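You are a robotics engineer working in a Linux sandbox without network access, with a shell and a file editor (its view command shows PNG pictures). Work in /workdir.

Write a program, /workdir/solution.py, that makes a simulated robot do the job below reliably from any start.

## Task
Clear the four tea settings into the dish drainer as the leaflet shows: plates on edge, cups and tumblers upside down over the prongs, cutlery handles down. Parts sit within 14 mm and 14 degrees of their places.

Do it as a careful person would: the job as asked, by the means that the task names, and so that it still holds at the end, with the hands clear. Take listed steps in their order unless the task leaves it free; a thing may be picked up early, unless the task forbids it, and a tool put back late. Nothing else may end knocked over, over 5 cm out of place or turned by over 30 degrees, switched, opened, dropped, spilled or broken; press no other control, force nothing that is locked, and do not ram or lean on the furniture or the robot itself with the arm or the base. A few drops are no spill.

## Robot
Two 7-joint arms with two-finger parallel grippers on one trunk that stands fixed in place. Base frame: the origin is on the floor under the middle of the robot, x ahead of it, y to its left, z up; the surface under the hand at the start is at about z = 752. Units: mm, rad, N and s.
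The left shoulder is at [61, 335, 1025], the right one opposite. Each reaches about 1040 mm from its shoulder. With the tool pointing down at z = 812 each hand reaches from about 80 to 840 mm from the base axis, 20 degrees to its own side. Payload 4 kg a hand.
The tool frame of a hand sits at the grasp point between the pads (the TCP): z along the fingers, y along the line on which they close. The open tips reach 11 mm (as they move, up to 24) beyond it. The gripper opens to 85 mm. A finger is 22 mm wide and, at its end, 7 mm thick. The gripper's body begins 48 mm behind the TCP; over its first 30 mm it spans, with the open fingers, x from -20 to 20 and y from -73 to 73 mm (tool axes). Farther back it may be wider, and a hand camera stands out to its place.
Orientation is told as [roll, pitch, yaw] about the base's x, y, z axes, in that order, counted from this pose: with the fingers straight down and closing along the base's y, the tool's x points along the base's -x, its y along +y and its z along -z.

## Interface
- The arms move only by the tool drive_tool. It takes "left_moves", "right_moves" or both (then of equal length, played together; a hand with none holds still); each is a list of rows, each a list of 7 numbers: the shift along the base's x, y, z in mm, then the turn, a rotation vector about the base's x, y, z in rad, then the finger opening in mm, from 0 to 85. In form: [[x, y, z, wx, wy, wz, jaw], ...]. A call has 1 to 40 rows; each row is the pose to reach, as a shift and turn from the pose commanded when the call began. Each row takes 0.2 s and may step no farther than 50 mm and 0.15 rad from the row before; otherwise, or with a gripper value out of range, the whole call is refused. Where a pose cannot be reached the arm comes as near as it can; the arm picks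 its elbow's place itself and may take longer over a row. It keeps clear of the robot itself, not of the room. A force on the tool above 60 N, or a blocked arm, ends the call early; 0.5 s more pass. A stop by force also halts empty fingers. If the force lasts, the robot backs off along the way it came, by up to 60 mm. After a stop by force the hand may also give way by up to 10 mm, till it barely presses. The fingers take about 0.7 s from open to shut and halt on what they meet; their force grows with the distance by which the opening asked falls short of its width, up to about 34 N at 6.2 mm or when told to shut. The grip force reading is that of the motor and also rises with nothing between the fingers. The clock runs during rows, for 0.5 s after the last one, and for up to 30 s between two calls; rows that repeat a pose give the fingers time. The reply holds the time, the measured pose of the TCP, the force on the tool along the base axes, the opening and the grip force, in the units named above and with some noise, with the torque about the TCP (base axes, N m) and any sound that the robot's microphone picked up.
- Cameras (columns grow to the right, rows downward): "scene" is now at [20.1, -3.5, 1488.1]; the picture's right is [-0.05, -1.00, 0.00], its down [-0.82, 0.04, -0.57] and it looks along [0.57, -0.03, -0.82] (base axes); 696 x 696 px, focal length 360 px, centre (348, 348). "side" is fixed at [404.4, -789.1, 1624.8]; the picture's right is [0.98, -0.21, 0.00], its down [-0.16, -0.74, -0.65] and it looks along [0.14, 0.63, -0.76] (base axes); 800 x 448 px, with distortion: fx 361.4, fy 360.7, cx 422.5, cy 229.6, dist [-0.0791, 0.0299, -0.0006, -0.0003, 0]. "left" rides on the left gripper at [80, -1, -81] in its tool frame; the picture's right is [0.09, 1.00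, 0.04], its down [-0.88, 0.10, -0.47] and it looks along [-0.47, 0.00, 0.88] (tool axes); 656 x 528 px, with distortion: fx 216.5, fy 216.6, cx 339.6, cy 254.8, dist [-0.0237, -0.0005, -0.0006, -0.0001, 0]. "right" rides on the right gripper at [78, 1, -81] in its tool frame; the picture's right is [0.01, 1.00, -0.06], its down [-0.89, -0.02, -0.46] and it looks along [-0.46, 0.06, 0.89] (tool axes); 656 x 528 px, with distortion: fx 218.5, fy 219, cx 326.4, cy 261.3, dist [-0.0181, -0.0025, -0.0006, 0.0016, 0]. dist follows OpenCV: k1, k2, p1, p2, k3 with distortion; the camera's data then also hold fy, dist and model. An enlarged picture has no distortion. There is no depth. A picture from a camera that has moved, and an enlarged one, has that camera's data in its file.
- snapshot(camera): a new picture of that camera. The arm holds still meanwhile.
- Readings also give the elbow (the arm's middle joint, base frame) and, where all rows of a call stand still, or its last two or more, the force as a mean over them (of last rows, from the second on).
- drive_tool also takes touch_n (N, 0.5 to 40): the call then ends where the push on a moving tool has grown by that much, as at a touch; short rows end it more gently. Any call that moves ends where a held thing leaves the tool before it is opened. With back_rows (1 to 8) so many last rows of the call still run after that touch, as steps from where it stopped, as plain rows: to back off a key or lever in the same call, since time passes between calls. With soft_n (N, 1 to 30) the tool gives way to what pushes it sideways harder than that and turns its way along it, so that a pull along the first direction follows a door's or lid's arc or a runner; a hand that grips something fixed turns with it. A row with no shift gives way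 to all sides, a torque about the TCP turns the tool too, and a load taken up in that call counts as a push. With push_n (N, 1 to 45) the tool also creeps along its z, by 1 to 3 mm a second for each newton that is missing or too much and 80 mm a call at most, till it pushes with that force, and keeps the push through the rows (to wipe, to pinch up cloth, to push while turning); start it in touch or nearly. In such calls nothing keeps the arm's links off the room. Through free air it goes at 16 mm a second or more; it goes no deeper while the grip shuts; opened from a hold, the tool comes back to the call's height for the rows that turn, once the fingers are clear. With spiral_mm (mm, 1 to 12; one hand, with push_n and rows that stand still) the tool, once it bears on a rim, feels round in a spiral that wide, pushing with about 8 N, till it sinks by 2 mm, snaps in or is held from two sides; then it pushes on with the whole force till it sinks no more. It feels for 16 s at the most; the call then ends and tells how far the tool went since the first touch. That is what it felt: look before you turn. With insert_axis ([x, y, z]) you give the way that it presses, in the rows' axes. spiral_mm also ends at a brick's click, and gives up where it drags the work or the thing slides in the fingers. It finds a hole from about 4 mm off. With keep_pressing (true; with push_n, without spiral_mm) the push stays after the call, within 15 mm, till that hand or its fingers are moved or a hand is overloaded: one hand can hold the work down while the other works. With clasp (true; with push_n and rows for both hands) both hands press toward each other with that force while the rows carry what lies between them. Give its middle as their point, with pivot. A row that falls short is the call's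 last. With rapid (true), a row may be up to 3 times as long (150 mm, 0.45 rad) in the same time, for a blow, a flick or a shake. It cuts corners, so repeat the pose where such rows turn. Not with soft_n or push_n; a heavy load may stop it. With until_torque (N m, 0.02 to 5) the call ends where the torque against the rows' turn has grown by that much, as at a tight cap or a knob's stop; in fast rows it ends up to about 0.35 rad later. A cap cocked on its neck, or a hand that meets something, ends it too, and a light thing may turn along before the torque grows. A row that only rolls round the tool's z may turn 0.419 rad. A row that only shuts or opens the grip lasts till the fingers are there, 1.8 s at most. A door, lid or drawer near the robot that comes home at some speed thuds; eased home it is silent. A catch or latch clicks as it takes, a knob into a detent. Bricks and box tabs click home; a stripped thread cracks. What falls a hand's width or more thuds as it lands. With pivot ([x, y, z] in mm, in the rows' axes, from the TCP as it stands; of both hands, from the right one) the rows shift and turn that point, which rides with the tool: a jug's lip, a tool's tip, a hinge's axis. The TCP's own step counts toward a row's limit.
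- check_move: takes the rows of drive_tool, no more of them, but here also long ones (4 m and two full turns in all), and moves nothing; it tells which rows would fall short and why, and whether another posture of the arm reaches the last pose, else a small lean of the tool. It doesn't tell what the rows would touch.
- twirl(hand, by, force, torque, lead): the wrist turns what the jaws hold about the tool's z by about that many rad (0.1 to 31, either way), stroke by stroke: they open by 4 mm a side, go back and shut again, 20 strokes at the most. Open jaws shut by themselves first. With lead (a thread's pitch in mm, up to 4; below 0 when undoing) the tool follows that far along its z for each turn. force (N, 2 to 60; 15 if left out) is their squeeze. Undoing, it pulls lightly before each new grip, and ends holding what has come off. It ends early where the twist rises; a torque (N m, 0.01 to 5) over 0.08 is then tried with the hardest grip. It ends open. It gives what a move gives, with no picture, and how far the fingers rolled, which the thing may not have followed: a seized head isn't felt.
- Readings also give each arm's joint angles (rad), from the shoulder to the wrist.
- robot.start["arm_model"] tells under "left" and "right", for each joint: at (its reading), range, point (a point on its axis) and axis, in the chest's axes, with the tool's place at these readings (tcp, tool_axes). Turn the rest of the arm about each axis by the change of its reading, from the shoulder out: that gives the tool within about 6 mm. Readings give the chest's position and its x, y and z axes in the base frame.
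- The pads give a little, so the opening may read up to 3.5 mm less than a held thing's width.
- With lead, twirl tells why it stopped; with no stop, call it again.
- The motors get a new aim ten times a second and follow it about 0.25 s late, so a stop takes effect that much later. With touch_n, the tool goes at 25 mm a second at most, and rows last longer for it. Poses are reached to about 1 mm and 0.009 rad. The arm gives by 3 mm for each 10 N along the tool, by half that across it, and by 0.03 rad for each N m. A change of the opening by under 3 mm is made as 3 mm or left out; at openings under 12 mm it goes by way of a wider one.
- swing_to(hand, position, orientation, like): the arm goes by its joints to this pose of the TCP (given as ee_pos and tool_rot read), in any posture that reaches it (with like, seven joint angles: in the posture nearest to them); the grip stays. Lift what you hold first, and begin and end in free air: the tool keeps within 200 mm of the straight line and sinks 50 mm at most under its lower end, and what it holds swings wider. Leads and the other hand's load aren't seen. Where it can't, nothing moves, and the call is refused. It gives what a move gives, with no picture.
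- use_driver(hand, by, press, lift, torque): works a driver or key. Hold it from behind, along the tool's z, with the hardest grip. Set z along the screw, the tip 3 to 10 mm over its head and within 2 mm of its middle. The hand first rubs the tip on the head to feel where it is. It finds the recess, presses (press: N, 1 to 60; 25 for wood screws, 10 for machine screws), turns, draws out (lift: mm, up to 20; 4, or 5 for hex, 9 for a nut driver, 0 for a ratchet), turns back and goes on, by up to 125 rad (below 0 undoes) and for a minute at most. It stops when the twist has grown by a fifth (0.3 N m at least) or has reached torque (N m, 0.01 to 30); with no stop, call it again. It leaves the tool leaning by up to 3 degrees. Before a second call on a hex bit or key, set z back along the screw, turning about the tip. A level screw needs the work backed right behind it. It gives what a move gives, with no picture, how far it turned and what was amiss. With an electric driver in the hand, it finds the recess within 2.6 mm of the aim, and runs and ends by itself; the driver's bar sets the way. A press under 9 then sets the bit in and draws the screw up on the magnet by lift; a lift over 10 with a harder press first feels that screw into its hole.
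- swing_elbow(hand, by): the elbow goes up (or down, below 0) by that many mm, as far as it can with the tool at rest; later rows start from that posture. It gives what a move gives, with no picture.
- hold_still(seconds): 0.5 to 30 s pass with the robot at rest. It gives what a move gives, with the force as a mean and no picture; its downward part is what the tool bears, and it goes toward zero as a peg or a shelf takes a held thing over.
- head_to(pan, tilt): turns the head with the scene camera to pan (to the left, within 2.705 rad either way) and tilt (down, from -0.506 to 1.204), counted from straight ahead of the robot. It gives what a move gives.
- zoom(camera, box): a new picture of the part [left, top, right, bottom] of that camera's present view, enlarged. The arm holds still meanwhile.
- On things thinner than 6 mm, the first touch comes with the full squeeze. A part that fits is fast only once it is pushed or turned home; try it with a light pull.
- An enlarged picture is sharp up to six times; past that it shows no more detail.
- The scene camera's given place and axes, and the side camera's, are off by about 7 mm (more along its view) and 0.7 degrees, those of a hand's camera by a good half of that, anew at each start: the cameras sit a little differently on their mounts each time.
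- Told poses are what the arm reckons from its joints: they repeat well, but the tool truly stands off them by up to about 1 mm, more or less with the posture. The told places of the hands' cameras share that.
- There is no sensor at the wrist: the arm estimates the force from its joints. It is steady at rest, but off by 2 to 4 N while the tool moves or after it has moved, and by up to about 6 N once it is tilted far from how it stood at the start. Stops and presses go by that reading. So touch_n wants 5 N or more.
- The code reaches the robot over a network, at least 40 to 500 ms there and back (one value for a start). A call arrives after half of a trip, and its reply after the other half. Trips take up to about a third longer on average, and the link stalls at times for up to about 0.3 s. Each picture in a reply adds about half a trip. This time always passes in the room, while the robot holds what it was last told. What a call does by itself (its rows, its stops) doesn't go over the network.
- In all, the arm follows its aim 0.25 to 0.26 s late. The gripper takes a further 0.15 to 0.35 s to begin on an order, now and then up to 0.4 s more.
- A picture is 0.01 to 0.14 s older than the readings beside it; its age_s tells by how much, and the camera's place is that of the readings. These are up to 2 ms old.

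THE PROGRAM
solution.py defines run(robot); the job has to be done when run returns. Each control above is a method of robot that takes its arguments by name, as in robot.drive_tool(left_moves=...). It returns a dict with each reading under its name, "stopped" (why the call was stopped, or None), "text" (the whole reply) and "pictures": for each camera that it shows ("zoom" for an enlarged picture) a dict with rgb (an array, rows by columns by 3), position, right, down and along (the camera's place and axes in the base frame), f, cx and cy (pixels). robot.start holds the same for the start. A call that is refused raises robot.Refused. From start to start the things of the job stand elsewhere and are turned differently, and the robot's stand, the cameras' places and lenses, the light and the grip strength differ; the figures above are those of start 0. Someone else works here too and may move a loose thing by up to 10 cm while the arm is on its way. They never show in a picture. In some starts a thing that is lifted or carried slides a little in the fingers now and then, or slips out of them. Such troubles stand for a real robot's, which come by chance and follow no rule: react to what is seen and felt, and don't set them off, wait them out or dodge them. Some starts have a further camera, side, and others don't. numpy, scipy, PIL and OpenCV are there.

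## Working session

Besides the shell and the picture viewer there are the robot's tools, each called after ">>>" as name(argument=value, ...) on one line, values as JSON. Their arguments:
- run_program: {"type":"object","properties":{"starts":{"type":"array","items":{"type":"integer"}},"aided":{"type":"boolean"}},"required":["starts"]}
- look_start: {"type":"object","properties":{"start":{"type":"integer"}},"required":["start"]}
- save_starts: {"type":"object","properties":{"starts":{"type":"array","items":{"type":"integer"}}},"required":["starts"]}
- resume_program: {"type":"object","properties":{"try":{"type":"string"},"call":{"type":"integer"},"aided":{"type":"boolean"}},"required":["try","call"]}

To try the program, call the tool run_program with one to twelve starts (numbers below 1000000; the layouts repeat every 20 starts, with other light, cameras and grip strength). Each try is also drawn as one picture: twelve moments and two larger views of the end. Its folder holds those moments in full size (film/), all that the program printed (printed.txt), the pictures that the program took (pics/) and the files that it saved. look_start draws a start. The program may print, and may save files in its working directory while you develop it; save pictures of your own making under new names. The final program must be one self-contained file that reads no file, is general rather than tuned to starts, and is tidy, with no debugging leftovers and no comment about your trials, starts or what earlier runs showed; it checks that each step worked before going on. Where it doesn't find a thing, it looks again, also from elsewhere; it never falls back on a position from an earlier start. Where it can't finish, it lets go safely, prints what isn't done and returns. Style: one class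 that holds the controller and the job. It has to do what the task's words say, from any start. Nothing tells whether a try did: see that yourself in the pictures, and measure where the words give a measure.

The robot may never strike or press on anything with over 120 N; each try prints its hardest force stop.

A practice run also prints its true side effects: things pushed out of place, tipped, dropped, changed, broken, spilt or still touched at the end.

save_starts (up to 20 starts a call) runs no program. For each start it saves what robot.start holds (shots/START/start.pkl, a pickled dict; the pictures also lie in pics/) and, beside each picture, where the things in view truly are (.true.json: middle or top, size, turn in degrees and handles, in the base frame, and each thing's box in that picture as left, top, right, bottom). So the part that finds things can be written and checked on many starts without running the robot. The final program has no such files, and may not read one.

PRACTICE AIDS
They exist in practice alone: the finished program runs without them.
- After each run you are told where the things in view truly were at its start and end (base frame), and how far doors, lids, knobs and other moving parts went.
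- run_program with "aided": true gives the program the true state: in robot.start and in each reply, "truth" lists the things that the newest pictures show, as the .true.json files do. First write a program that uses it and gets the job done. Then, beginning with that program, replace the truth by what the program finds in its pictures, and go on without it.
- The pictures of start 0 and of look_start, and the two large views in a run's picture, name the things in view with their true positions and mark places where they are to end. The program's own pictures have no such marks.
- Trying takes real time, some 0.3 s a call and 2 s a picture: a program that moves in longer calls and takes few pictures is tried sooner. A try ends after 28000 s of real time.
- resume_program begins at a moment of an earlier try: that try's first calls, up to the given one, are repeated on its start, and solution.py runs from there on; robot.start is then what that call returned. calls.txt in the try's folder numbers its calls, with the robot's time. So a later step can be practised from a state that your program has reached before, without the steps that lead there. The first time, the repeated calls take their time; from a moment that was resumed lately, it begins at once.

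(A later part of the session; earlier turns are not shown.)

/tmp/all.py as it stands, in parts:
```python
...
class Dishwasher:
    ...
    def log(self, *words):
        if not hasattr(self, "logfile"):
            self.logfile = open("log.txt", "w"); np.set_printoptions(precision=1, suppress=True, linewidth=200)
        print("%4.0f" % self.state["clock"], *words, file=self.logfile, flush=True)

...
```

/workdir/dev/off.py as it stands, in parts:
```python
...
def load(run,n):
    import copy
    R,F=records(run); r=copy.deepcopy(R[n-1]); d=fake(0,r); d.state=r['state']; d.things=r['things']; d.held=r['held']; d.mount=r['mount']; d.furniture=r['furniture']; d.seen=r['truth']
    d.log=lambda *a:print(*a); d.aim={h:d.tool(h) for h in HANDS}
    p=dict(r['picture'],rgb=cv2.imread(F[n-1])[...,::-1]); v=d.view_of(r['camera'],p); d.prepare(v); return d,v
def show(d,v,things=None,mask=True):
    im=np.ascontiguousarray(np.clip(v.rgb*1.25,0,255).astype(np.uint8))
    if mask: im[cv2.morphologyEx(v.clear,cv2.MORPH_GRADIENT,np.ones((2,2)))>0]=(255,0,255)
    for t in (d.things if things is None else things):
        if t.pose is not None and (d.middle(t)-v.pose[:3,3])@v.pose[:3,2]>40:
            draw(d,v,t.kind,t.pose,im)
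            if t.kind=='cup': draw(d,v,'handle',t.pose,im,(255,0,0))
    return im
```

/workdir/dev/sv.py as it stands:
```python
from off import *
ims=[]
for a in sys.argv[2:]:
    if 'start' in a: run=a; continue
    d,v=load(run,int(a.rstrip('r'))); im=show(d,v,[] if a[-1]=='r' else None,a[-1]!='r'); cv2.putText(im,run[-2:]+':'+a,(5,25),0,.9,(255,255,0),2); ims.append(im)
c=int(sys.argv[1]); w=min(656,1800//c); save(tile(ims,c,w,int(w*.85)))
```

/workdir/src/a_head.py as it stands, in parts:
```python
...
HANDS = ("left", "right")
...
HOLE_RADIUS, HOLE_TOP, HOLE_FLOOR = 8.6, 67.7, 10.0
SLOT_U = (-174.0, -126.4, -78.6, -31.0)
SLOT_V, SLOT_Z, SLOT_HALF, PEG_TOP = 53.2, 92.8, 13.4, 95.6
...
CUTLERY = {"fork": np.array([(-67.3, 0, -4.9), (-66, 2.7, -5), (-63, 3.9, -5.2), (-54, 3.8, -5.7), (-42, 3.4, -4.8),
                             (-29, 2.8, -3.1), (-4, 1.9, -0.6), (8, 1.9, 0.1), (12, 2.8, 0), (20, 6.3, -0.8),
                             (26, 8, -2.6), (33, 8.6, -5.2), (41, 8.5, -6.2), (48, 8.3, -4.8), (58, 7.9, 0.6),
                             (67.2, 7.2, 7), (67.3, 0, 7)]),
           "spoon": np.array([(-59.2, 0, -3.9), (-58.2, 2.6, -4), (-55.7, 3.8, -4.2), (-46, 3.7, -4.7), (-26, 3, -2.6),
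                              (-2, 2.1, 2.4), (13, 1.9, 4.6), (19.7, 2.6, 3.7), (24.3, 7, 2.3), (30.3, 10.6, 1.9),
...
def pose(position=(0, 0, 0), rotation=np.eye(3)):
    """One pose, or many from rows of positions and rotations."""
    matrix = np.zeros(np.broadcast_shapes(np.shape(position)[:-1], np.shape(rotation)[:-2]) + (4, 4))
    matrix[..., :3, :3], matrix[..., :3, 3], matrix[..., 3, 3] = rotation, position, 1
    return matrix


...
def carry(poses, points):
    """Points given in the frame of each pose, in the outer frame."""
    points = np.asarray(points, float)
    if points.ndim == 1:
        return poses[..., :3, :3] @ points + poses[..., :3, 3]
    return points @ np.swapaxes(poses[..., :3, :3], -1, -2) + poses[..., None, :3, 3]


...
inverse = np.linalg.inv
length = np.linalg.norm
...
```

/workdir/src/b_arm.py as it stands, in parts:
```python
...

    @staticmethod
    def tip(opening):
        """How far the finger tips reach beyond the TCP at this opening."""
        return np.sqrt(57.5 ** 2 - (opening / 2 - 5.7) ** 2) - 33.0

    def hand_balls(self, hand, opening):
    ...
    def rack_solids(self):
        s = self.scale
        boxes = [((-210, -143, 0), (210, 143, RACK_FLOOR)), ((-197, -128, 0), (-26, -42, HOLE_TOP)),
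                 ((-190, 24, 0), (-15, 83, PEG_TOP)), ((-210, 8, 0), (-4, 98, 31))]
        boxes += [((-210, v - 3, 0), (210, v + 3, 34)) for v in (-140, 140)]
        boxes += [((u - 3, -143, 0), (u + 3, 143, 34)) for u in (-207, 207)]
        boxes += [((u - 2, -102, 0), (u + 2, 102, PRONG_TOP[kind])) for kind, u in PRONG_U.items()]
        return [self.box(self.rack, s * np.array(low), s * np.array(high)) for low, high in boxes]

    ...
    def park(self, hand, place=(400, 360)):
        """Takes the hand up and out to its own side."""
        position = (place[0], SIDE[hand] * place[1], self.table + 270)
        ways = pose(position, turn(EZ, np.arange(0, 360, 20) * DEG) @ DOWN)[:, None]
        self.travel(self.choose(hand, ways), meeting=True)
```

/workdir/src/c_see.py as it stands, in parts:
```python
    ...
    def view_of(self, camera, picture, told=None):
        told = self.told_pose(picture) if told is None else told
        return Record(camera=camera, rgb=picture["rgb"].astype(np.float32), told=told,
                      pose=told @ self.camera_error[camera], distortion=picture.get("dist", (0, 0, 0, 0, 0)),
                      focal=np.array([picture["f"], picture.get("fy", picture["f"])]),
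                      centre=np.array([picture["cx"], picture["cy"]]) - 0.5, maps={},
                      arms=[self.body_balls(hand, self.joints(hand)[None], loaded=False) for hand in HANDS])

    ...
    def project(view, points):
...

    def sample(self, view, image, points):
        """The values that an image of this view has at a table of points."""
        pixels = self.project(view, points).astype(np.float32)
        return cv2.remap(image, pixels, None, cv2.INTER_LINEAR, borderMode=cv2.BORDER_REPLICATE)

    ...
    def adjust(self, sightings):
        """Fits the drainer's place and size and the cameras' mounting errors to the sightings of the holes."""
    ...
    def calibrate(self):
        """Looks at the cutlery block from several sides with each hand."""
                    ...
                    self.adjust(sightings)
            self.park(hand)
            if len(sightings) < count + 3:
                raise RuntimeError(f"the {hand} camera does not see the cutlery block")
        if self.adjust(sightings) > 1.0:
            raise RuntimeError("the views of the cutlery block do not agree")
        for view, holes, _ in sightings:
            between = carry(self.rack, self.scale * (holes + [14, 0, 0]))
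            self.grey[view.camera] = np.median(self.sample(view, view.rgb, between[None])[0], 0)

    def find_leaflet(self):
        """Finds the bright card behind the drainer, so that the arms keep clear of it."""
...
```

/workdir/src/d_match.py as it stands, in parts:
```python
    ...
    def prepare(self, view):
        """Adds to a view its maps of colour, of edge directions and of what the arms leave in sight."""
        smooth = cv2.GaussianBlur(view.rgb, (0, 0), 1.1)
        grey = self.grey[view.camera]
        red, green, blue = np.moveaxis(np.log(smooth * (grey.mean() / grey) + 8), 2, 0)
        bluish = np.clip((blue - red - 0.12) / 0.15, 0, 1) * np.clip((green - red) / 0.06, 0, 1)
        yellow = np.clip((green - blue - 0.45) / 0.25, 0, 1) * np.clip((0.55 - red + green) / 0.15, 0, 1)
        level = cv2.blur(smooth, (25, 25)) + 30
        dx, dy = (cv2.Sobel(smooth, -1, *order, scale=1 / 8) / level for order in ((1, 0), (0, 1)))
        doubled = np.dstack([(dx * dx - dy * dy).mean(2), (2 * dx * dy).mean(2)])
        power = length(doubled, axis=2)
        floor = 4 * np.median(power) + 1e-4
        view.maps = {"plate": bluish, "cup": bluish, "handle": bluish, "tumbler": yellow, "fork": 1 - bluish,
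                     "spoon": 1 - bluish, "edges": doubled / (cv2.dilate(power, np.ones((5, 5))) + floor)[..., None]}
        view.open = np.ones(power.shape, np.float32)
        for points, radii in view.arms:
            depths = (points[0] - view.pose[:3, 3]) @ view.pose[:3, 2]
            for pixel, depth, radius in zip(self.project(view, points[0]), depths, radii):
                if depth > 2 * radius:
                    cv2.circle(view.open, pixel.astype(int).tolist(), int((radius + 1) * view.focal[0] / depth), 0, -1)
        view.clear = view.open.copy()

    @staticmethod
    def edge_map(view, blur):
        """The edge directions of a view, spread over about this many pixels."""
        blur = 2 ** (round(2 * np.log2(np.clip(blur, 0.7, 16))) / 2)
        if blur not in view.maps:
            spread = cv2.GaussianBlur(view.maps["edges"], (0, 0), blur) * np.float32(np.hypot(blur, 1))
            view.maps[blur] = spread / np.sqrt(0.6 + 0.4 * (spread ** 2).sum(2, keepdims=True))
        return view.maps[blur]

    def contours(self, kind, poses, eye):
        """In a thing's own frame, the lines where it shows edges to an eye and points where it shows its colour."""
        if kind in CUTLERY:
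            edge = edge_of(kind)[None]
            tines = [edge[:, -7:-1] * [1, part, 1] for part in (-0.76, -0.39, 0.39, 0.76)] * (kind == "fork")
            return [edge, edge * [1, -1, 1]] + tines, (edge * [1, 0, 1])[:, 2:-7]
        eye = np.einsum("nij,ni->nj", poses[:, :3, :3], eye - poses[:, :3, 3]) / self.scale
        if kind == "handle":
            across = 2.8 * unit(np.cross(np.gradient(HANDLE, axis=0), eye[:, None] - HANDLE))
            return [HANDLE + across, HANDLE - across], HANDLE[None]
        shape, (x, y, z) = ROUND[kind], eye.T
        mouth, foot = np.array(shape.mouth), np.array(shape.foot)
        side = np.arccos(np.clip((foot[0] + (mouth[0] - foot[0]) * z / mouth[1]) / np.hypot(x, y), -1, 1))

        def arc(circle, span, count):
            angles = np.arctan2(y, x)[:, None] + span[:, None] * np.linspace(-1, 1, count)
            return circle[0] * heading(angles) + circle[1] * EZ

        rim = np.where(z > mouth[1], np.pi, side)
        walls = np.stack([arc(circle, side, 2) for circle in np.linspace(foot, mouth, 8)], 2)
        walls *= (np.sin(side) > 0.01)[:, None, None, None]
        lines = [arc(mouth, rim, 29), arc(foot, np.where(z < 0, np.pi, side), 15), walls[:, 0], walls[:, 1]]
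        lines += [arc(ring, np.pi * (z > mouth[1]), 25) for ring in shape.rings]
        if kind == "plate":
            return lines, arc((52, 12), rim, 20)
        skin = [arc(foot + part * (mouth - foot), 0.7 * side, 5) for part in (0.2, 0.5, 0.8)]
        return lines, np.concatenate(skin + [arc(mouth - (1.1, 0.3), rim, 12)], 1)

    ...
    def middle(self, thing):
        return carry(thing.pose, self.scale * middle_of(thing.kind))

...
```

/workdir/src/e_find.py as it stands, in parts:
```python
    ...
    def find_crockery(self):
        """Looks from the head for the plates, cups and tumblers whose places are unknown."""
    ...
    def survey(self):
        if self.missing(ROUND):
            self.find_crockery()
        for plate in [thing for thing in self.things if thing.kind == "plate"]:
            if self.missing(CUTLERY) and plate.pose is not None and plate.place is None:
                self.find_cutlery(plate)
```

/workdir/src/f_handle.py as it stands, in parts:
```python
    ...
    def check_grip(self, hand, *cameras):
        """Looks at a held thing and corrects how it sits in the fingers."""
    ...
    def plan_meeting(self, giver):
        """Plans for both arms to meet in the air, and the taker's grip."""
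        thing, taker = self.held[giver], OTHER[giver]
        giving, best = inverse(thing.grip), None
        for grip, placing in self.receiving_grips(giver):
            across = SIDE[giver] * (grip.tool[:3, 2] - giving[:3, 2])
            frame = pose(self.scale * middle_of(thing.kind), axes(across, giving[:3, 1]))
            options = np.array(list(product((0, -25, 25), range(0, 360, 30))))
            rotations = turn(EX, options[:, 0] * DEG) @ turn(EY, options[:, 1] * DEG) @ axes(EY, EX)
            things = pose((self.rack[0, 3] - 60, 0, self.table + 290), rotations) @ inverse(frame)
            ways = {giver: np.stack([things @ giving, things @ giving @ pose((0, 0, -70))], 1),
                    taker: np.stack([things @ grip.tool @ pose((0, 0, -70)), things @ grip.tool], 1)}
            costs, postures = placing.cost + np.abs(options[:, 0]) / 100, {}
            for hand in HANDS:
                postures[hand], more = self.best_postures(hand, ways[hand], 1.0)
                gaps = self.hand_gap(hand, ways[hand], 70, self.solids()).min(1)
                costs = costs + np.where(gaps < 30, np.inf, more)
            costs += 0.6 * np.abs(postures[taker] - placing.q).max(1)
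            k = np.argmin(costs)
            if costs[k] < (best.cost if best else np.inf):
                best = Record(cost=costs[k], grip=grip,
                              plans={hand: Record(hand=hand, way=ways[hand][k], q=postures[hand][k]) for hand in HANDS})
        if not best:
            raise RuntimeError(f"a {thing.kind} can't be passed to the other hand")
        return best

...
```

View /workdir/runs/017_start2/film.png

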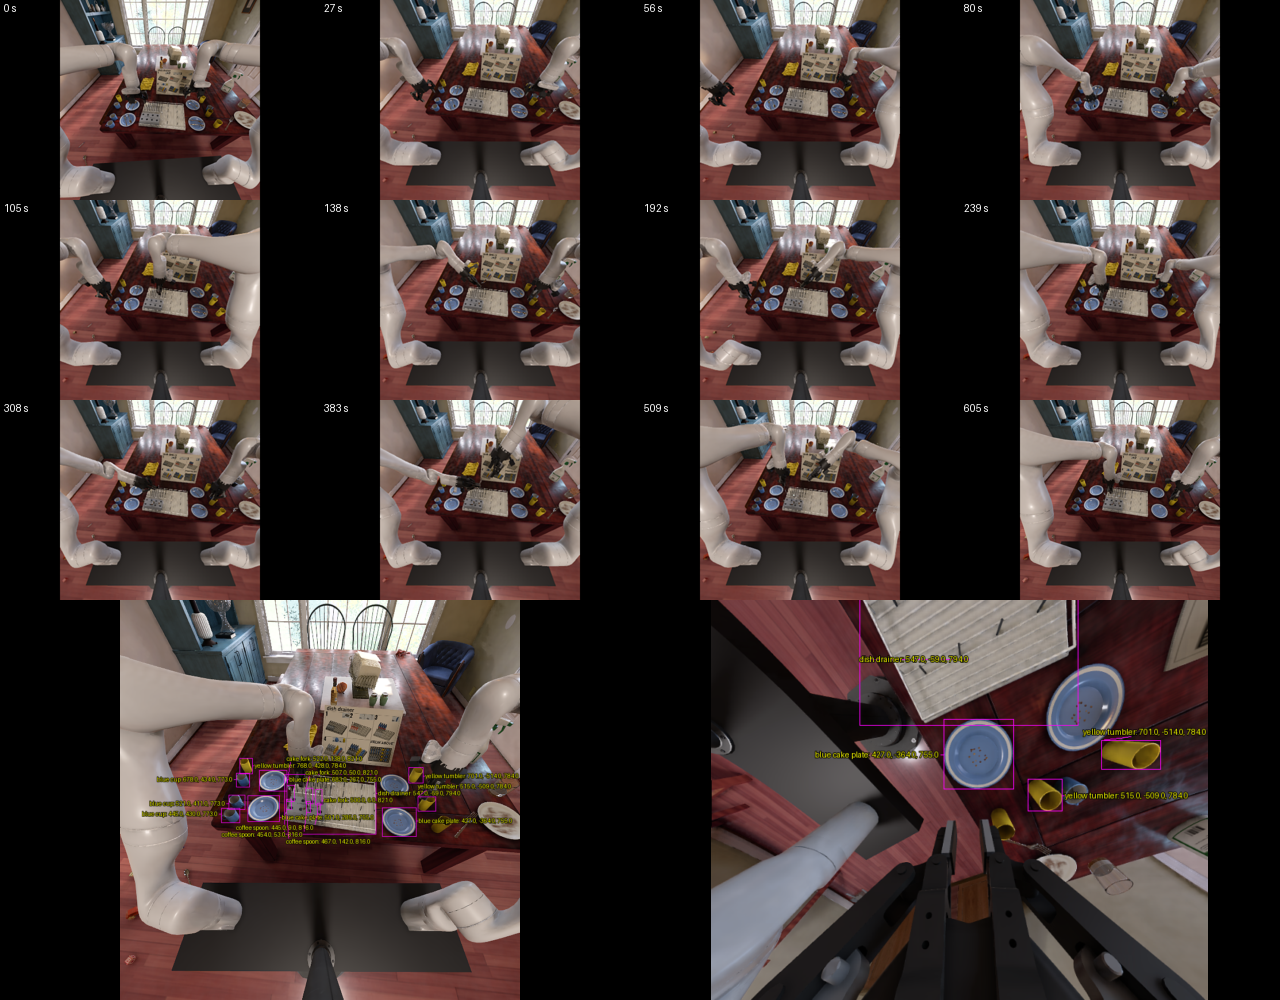

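```bash
cd /workdir && for s in 0 4; do grep "GOAL\|place \|seated" runs/017_start$s/log.txt | cut -c1-130 | head -24; done; python3 - <<'E'
import pickle
R=[]
f=open('/workdir/runs/017_start0/views.pkl','rb')
while True:
    try: R.append(pickle.load(f))
    except EOFError: break
for r in R[-12:]:
    if r['camera']=='scene':
        print(r['n'])
        for t in r['truth']:
            if 'spoon' in t['name'] or 'fork' in t['name']: print({k:v for k,v in t.items() if k!='box'})
        break
E
```

```text
 130 place right 3 cost 0.4 z [-0. -0. -1.] [ 0.6  0.5 -0.2  1.2  0.1  1.4  0.7]
 145 seated at 1.3 [0.0, -0.6, 0.3]
 152   v27 GOAL spoon 0.00 [457.   4. 820.] y0 t90 | err [ 0.  -4.3  0.7] y79 t97  [ 0.   7.6 -0.5]
 193 place right 2 cost 0.4 z [ 0.  0. -1.] [ 0.4  0.7 -0.7  1.1  0.4  1.5  0.4]
 208 seated at 0.4 [0.4, -1.2, 0.9]
 214   v35 GOAL spoon 0.00 [462.  46. 820.] y0 t90 | err [ 1.4 -4.2  0.7] y84 t98  [ 0.   7.1 -0.4]
 250 place left 0 cost 1.3 z [-0. -0. -1.] [-0.1  0.5 -0.9  1.5  0.4  1.3  0.9]
 271 seated at 1.2 [-0.6, 1.9, 1.1]
 278   v43 GOAL spoon 0.00 [473. 130. 820.] y0 t90 | err [-8.9 -5.8  2.7] y27 t67  [20.9 10.5 -5. ]
 317 place left 1 cost 1.9 z [-0.  0. -1.] [ 0.4  0.4 -0.2  1.4  0.1  1.3 -2.1]
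 336 seated at 2.1 [-1.8, 0.3, 1.5]
 342   v51 GOAL spoon 0.00 [468.  88. 820.] y0 t90 | err [ 6.7 38.   0.7] y84 t98  [ 0.   7.1 -0.4]
 383 place right 3 cost 2.1 z [ 0. -0. -1.] [ 0.6  0.6 -0.2  1.1  0.1  1.5 -2.4]
 399 seated at 1.3 [0.5, -1.3, 0.3]
 406   v59 GOAL fork 0.00 [503.  -2. 828.] y0 t90 | err [-2.2 -9.1  2.5] y82 t101  [ 3.2 19.  -3.3]
 446 place right 2 cost 1.3 z [ 0. -0. -1.] [ 0.6  0.7 -0.1  0.9  0.1  1.5 -2.4]
 460 seated at 40.6 [0.7, -1.2, -0.5]
 461 place right 2 cost 1.0 z [ 0.   0.3 -0.9] [ 0.4  0.5 -0.2  1.3 -0.2  1.1 -2.2]
 470 seated at 31.9 [0.8, -1.3, -0.3]
 471 place right 2 cost 0.5 z [ 0.   0.4 -0.9] [ 0.4  0.5 -0.2  1.3 -0.2  1.1 -2.2]
 480 seated at 23.3 [1.3, -0.8, 1.0]
 481 place right 2 cost 0.3 z [ 0.   0.3 -1. ] [ 0.5  0.5 -0.2  1.2 -0.1  1.2 -2.2]
 490 seated at 24.7 [0.3, 0.0, -0.3]
 491 place right 2 cost 0.4 z [ 0.   0.3 -1. ] [ 0.4  0.5 -0.2  1.2 -0.2  1.2 -2.2]
 116 place right 3 cost 0.9 z [-0. -0. -1.] [ 0.4  0.6 -0.7  1.2  0.4  1.4 -2.5]
 130 seated at 0.3 [-1.6, 0.7, 0.2]
 136   v27 GOAL spoon 0.00 [428.  38. 820.] y0 t90 | err [-1.2 -4.8  0.5] y74 t97  [ 3.5  7.1 -0.6]
 169 place right 2 cost 0.8 z [-0.  0. -1.] [ 0.8  0.6 -0.2  1.1  0.1  1.4 -2.3]
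 184 seated at 0.4 [-1.3, 0.0, 7.8]
 190   v35 GOAL spoon 0.00 [421.  83. 820.] y0 t90 | err [-5.8 -5.5 -0.5] y55 t95  [ 3.3  6.7 -0.5]
 224 place left 0 cost 1.4 z [ 0.  0. -1.] [-0.4  0.4 -1.1  1.7  0.4  1.3  0.6]
 238 seated at 0.9 [0.4, 0.8, 2.7]
 244   v43 GOAL spoon 0.00 [408. 171. 820.] y0 t90 | err [-8.  -8.   2.5] y41 t67  [16.6 13.3 -4.1]
 288 place left 1 cost 1.3 z [ 0. -0. -1.] [-0.2  0.4 -1.   1.6  0.4  1.3  0.5]
 305 seated at 1.6 [-0.7, 0.1, 1.0]
 310   v51 GOAL spoon 0.00 [415. 127. 820.] y0 t90 | err [-12.4  38.8  -0.5] y55 t95  [ 3.3  6.7 -0.5]
 344 place right 3 cost 0.6 z [ 0. -0. -1.] [ 0.7  0.6 -0.1  1.   0.1  1.5  0.9]
 358 seated at 5.1 [-0.8, 1.6, 2.6]
 364   v59 GOAL fork 0.00 [476.  45. 829.] y0 t90 | err [-3.2  7.4 -0.3] y-70 t82  [0. 0. 0.]
 398 place right 2 cost 1.1 z [-0. -0. -1.] [ 0.6  0.8 -0.6  0.9  0.4  1.6  0.7]
 411 seated at 0.7 [-1.8, 1.0, 10.0]
 418   v67 GOAL fork 0.00 [469.  90. 829.] y0 t90 | err [  0.3 -10.3   1.7] y94 t101  [-2.9 17.2 -2.7]
 452 place left 0 cost 1.4 z [ 0. -0. -1.] [-0.3  0.5 -1.   1.5  0.4  1.4  0.7]
 471 seated at 0.9 [0.0, 2.1, 0.5]
 477   v75 GOAL fork 0.00 [456. 178. 829.] y0 t90 | err [  0.1 -10.8   2.7] y97 t101  [ 0.  18.1 -2.9]
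69
{'name': 'cake fork', 'centre': [506.0, 7.0, 825.0], 'size': [130.0, 17.0, 14.0], 'yaw': 78.0, 'tilt': 101, 'foot_top_z': [760.0, 890.0], 'handles': [[505.0, 1.0, 808.0]]}
{'name': 'coffee spoon', 'centre': [457.0, 8.0, 819.0], 'size': [115.0, 24.0, 12.0], 'yaw': 80.0, 'tilt': 97, 'foot_top_z': [761.0, 878.0], 'handles': [[457.0, 6.0, 804.0]]}
{'name': 'cake fork', 'centre': [505.0, 12.0, 914.0], 'size': [130.0, 17.0, 14.0], 'yaw': 83.0, 'tilt': 143, 'foot_top_z': [869.0, 958.0], 'handles': [[503.0, -4.0, 905.0]]}
{'name': 'coffee spoon', 'centre': [461.0, 50.0, 819.0], 'size': [115.0, 24.0, 12.0], 'yaw': 84.0, 'tilt': 98, 'foot_top_z': [761.0, 877.0], 'handles': [[461.0, 48.0, 803.0]]}
{'name': 'cake fork', 'centre': [480.0, -372.0, 773.0], 'size': [130.0, 17.0, 14.0], 'yaw': 93.0, 'tilt': 9, 'foot_top_z': [762.0, 785.0], 'handles': [[481.0, -390.0, 771.0]]}
{'name': 'coffee spoon', 'centre': [482.0, 136.0, 817.0], 'size': [115.0, 24.0, 12.0], 'yaw': 27.0, 'tilt': 67, 'foot_top_z': [761.0, 873.0], 'handles': [[476.0, 133.0, 802.0]]}
```

```bash
cd /workdir && export OMP_NUM_THREADS=1 && python3 dev/sv.py 3 017_start0 41r 42r 43r 017_start4 42r 43r 75r
```

```text
(no output)
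```

View /workdir/dev/m.png

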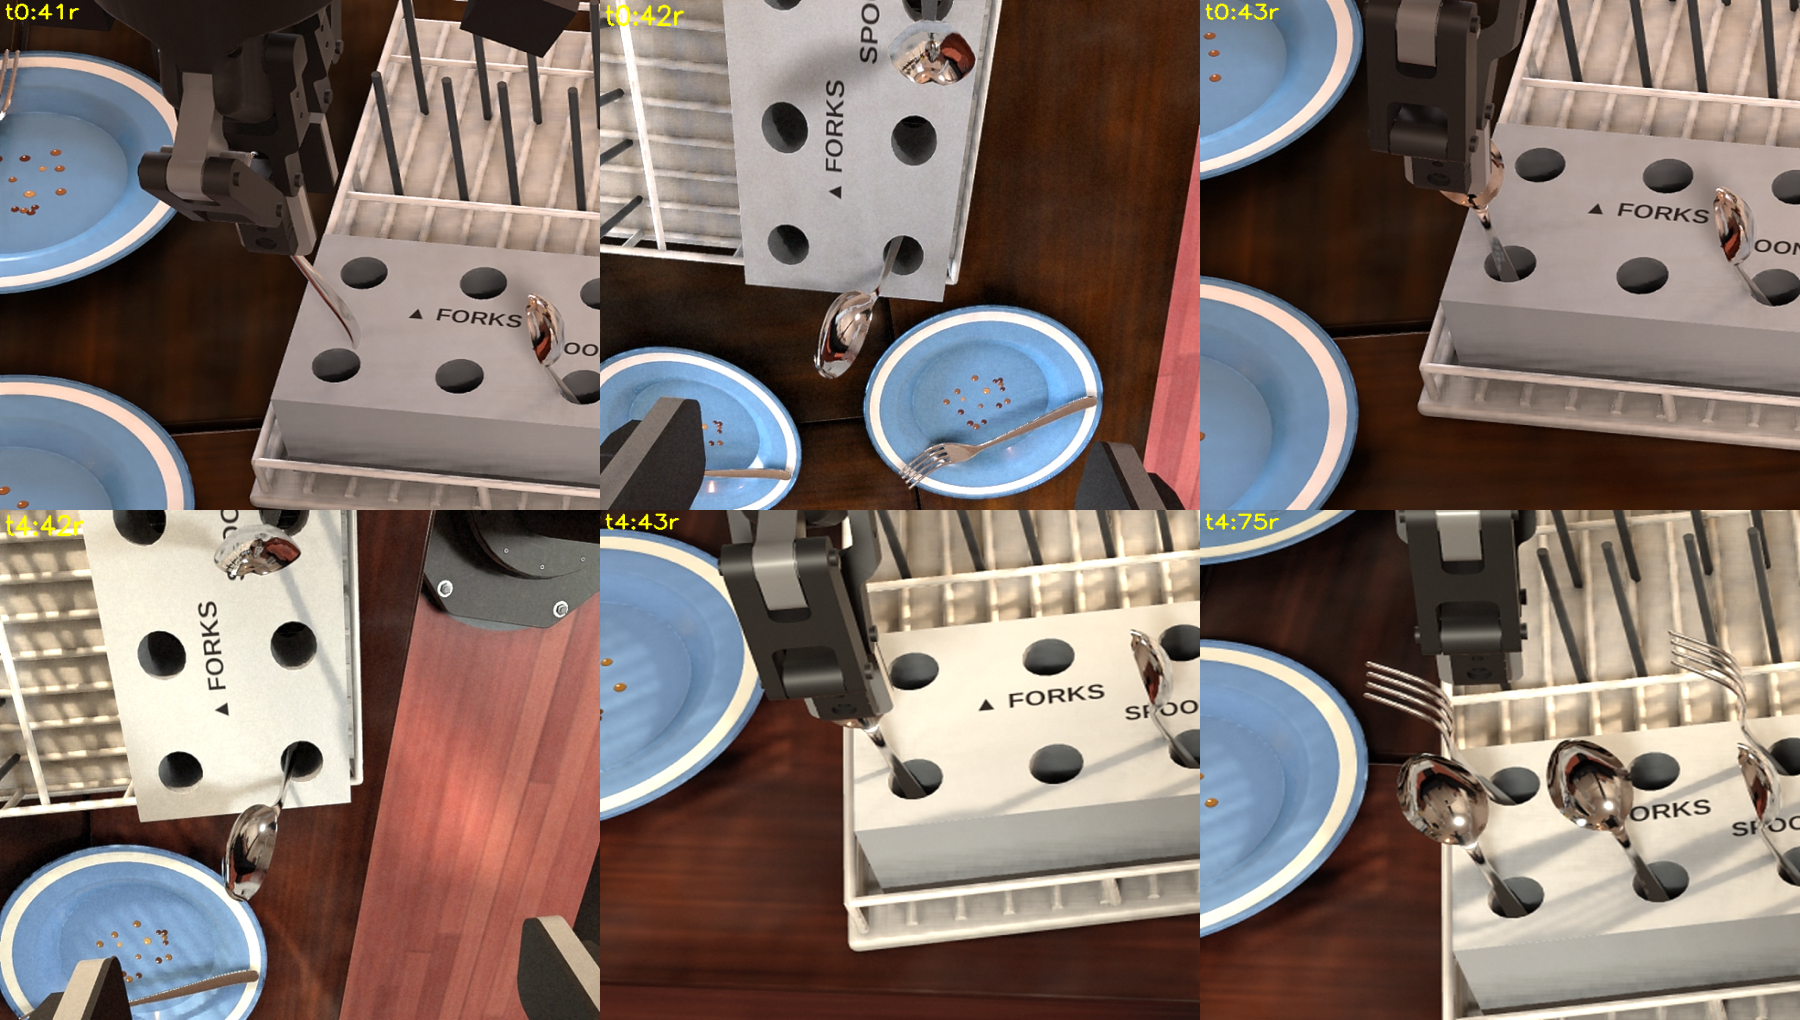

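```bash
cd /workdir
python3 - <<'E'
import re
def sub(f,a,b,n=1):
    s=open('src/'+f).read(); assert s.count(a)>=1,(f,a); open('src/'+f,'w').write(s.replace(a,b) if n==0 else s.replace(a,b,n))
open('dev/ed.py','w').write('''def sub(f,a,b):
    s=open('/workdir/src/'+f).read(); assert s.count(a)==1,(f,a,s.count(a)); open('/workdir/src/'+f,'w').write(s.replace(a,b))
def method(f,name,text):
    """replace a whole method"""
    import re
    s=open('/workdir/src/'+f).read(); m=re.search(r'(    @staticmethod\\n)?    def '+name+r'\\(.*?(?=\\n    def |\\n    @static|\\n    # ---|\\Z)',s,re.S); assert m,(f,name)
    open('/workdir/src/'+f,'w').write(s[:m.start()]+(text.strip('\\n')+'\\n' if text else '')+s[m.end()+(not text):])
''')
import sys; sys.path.insert(0,'dev')
from ed import *
sub('a_head.py','SLOT_U =','BLOCK = np.array([(-197.0, -128.0, 0.0), (-26.0, -42.0, HOLE_TOP)])\nSLOT_U =')
sub('b_arm.py','((-197, -128, 0), (-26, -42, HOLE_TOP)),','BLOCK,')
sub('d_match.py','''        view.open = np.ones(power.shape, np.float32)
        for points, radii in view.arms:
            depths = (points[0] - view.pose[:3, 3]) @ view.pose[:3, 2]
            for pixel, depth, radius in zip(self.project(view, points[0]), depths, radii):
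                if depth > 2 * radius:
                    cv2.circle(view.open, pixel.astype(int).tolist(), int((radius + 1) * view.focal[0] / depth), 0, -1)
        view.clear = view.open.copy()
''','''        view.open = np.full(power.shape, 1e4, np.float32)
        points, radii = np.concatenate([arm[0][0] for arm in view.arms]), np.concatenate([arm[1] for arm in view.arms])
        depths, pixels = self.depth(view, points), self.project(view, points).astype(int)
        for k in np.argsort(-depths):
            if depths[k] > 2 * radii[k]:
                size = int((radii[k] + 1) * view.focal[0] / depths[k])
                cv2.circle(view.open, pixels[k].tolist(), size, float(depths[k]), -1)
        view.clear = view.open.copy()
''')
sub('d_match.py','and of what the arms leave in sight.','and of how far it sees past the arms.')
sub('c_see.py','''    def sample(self''','''    @staticmethod
    def depth(view, points):
        return (points - view.pose[:3, 3]) @ view.pose[:3, 2]

    def sample(self''')
method('d_match.py','match','''
    def in_sight(self, view, kind, points):
        """The pixels of a table of points, and which of them nothing hides."""
        pixels = self.project(view, points).astype(np.float32)
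        shown = cv2.remap(view.clear, pixels, None, cv2.INTER_NEAREST) > np.maximum(self.depth(view, points), 1)
        if kind in CUTLERY:
            local = carry(inverse(self.rack), points) / self.scale
            shown &= ((local < BLOCK[0]) | (local > BLOCK[1] - 4)).any(2)
        return pixels, shown

    def match(self, views, kind, poses, blur=1.0):
        """For each pose of a thing: how well its edges and its colour show, and how much of it is in sight."""
        sums = np.zeros((5, len(poses)))
        for view in views:
            lines, skin = self.contours(kind, poses, view.pose[:3, 3])
            joined = np.concatenate([np.arange(line.shape[1]) > 0 for line in lines])[1:]
            pixels, shown = self.in_sight(view, kind, carry(poses, self.scale * np.concatenate(lines, 1)))
            middles, (dx, dy) = (pixels[:, 1:] + pixels[:, :-1]) / 2, np.moveaxis(np.diff(pixels, axis=1), 2, 0)
            density = view.focal[0] / length(poses[:, :3, 3] - view.pose[:3, 3], axis=1).mean()
            edges = cv2.remap(self.edge_map(view, blur * density), middles, None, cv2.INTER_LINEAR)
            size = np.hypot(dx, dy) + 1e-6
            along = -(edges[..., 0] * (dx * dx - dy * dy) + edges[..., 1] * 2 * dx * dy) / size ** 2
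            weight = joined * size / density
            shown = weight * (shown[:, 1:] & shown[:, :-1])
            pixels, clear = self.in_sight(view, kind, carry(poses, self.scale * skin))
            colour = cv2.remap(view.maps[kind], pixels, None, cv2.INTER_LINEAR)
            sums += [part.sum(1) for part in (shown * along, shown, weight, colour * clear, clear)]
        edge, colour = sums[0] / (0.75 * sums[1] + 0.25 * sums[2]), sums[3] / (sums[4] + 1)
        return Record(edge=edge, colour=colour, shown=sums[1] / sums[2], score=edge * (0.3 + 0.7 * np.sqrt(colour)))
''')
sub('d_match.py','(edge * [1, 0, 1])[:, 2:-7]','(edge * [1, 0, 1])[:, 2:-7]')
# scene calibration with the crockery
sub('c_see.py','''            self.grey[view.camera] = np.median(self.sample(view, view.rgb, between[None])[0], 0)
''','''            self.grey[view.camera] = np.median(self.sample(view, view.rgb, between[None])[0], 0)
        return sightings
''')
open('src/e_find.py','a').write('''
    def take_bearings(self):
        """Finds the drainer and the things, and sets the head's camera right by what the hands saw."""
        for hand in HANDS:
            self.park(hand)
        sightings = self.calibrate()
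        self.find_leaflet()
        self.find_crockery()
        rough = [(thing, self.middle(thing)) for thing in self.things if thing.pose is not None]
        self.survey()
        view = self.view_of("scene", self.lens["scene"])
        for thing, point in rough:
            if thing.pose is not None and 0 < length(self.middle(thing) - point) < 20:
                fine = carry(inverse(self.rack), self.middle(thing)) / self.scale
                sightings.append((view, fine[None], self.project(view, point[None])))
        misfit = self.adjust(sightings)
        self.log("rack", self.rack[:3, 3], self.scale, "misfit %.2f" % misfit, len(sightings))  # DEBUG
''')
sub('f_handle.py','''        for hand in HANDS:
            self.park(hand)
        self.calibrate()
        self.log("rack", self.rack[:3, 3], self.scale)  # DEBUG
        self.find_leaflet()
''','''        self.take_bearings()
''')
E
sed -i 's/im\[cv2.morphologyEx(v.clear,/im[cv2.morphologyEx((v.clear>5000).astype(np.uint8),/' dev/off.py
cat > dev/t4.py <<'E'
from off import *
import re
# replay the in-hand fits
for run in sys.argv[1:]:
    for l in open(f'/workdir/runs/{run}/log.txt'):
        m=re.search(r'v(\d+) +in hand (\S+)',l)
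        if not m: continue
        n=int(m[1]); cams=m[2].split('+'); V=[load(run,k) for k in range(n-len(cams)+1,n+1)]; d=V[-1][0]; it=iter([v for _,v in V])
        d.look=lambda *a:next(it); d.drive=lambda *a,**k:True; d.nview=n
        d.log=lambda *a:print(' '.join(str(x) for x in a)[:170]) if 'in hand' in a[1] else 0
        np.set_printoptions(precision=1)
        d.check_grip(cams[0],*cams)
E
cd dev; export OMP_NUM_THREADS=1 OPENBLAS_NUM_THREADS=1; time python3 -W ignore t4.py 017_start2 | head -24
```

```text
  v23   in hand left+right spoon 0.68 [ 485.    0. 1035.] y-91 t45 | err [-2.   1.2  0. ] y-91 t45  [ 0.5 -0.1 -0.1] [ 0.5 -1.3  0.6 -0.4 -0.1  0.4] [np.float64(0.8), np.
  v25   in hand right+scene spoon 0.72 [444.   7. 886.] y68 t92 | err [-0.3  0.7  1.3] y48 t91  [ 2.7 -1.7 -0.1] [-2.3  0.8  0.5 -0.3  1.6 -0.8] [np.float64(0.69), np.flo
  v31   in hand left+right spoon 0.56 [ 486.    1. 1035.] y-61 t55 | err [0.4 1.2 0.4] y-63 t53  [-0.2 -0.   0.1] [-1.4 -0.   0.2 -2.4  1.8 -0.6] [np.float64(0.64), np.fl
  v33   in hand right+scene spoon 0.65 [452.  45. 889.] y94 t95 | err [-0.9 -0.1  1.3] y98 t94  [ 0.3  1.3 -0.1] [ 3.5 -0.8 -2.   1.1  5.3 -0.1] [np.float64(0.66), np.flo
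  v39   in hand right+left spoon 0.59 [ 488.   -3. 1038.] y66 t48 | err [ 2.5 -2.2  3. ] y62 t53  [ 1.7 -5.6  5.5] [ 0.9  0.5 -3.5 -0.7 -4.4  0.2] [np.float64(0.61), np.f
  v41   in hand left+scene spoon 0.67 [464. 133. 885.] y101 t92 | err [-0.9 -1.6 -1.7] y93 t93  [ 0.5  4.1 -0.3] [-4.4 -0.2  2.6 -0.9 -2.6 -1.2] [np.float64(0.61), np.flo
  v47   in hand right+left spoon 0.66 [ 487.    4. 1035.] y89 t47 [-2.4 -0.1  4.2 -0.5 -1.9  0.2] [np.float64(0.74), np.float64(0.53)]
  v49   in hand left+scene spoon 0.66 [459.  93. 889.] y-19 t90 [-0.2 -0.7 -2.2 -0.4  0.2  2.4] [np.float64(0.64), np.float64(0.68)]
  v55   in hand left+right fork 0.66 [ 485.   -0. 1038.] y-88 t70 | err [-0.7 -0.5  2.5] y-90 t69  [-0.8  4.7  1.5] [-2.5 -0.6  0.1  1.2 -0.2 -1. ] [np.float64(0.65), np.
  v57   in hand left+right fork 0.72 [ 485.   13. 1040.] y-93 t72 | err [-0.6  2.2  2.2] y-92 t75  [0.9 9.1 2.2] [ -1.   -0.9 -13.1   2.1  -5.5   1.6] [np.float64(0.72), 
  v59   in hand left+right fork 0.77 [ 486.    8. 1045.] y-86 t80 | err [-0.3 -3.8  5.2] y-91 t79  [-0.7  4.4  0.6] [ -7.7  -0.1  -9.6  -0.4 -17.2   0.3] [np.float64(0.74
  v61   in hand left+right fork 0.78 [ 486.   11. 1042.] y-89 t76 | err [-0.2  0.1  1.8] y-91 t78  [-3.1  8.2  1.4] [ -3.4   0.3 -11.8   0.6 -12.3   0.2] [np.float64(0.74
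  v63   in hand left+right fork 0.73 [ 487.    9. 1045.] y-86 t76 | err [-0.3 -1.   4.7] y-88 t77  [-3.7  7.8  1.3] [ -6.4   0.7 -10.1  -0.  -12.7  -0.7] [np.float64(0.73
  v65   in hand right+scene fork 0.70 [494.   3. 898.] y85 t99 | err [-0.4 -0.3  2.5] y82 t99  [ 2.3  8.9 -2.3] [-7.2  0.2 -1.7  1.1  9.3  0.5] [np.float64(0.71), np.floa
  v71   in hand left+right fork 0.63 [ 486.   -1. 1037.] y-60 t52 | err [ 0.3 -1.2  0.8] y-63 t46  [1.4 6.8 6. ] [ 2.  -0.1  0.3  0.8 -0.  -3.2] [np.float64(0.62), np.flo
  v73   in hand right+scene fork 0.74 [498.  42. 897.] y-47 t90 | err [ 0.3 -0.4  4.2] y-12 t90  [-0.5  6.6 -0.3] [-0.3  1.3 -1.9 -0.7 -0.3  0.3] [np.float64(0.78), np.fl
  v79   in hand right+left fork 0.63 [ 487.   -0. 1035.] y67 t50 | err [0.8 1.  1.4] y64 t57  [ 5.2 -7.7  5.4] [ 0.1  0.2  0.6  1.1 -3.7 -0.9] [np.float64(0.72), np.float
  v81   in hand left+scene fork 0.55 [512. 131. 894.] y88 t94 | err [-0.7 -1.   0.1] y66 t95  [ 3.   7.9 -1.3] [ 1.  -0.9  1.3 -0.4 -4.5 -0.7] [np.float64(0.48), np.float
  v87   in hand right+left fork 0.78 [ 487.    1. 1036.] y91 t20 [ 1.2  0.3  0.2 -0.6  0.5 -1. ] [np.float64(0.77), np.float64(0.76)]
  v89   in hand left+scene fork 0.66 [507.  87. 899.] y97 t91 [-2.4 -0.9 -3.7  0.5  1.2  0.2] [np.float64(0.68), np.float64(0.6)]
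  v91   in hand left+scene fork 0.65 [507.  87. 897.] y84 t92 [-1.8  0.3 -1.5 -0.1  1.7 -1. ] [np.float64(0.64), np.float64(0.62)]
  v93   in hand left+scene fork 0.68 [506.  83. 893.] y-95 t89 [ 2.3  0.1  1.1 -0.1 -1.1 -0.7] [np.float64(0.71), np.float64(0.6)]
  v95   in hand left+scene fork 0.69 [507.  85. 897.] y-104 t88 [-0.3 -0.4 -1.9  0.2 -2.2 -0.6] [np.float64(0.71), np.float64(0.62)]
real	0m7.560s
user	0m7.270s
sys	0m0.204s
```

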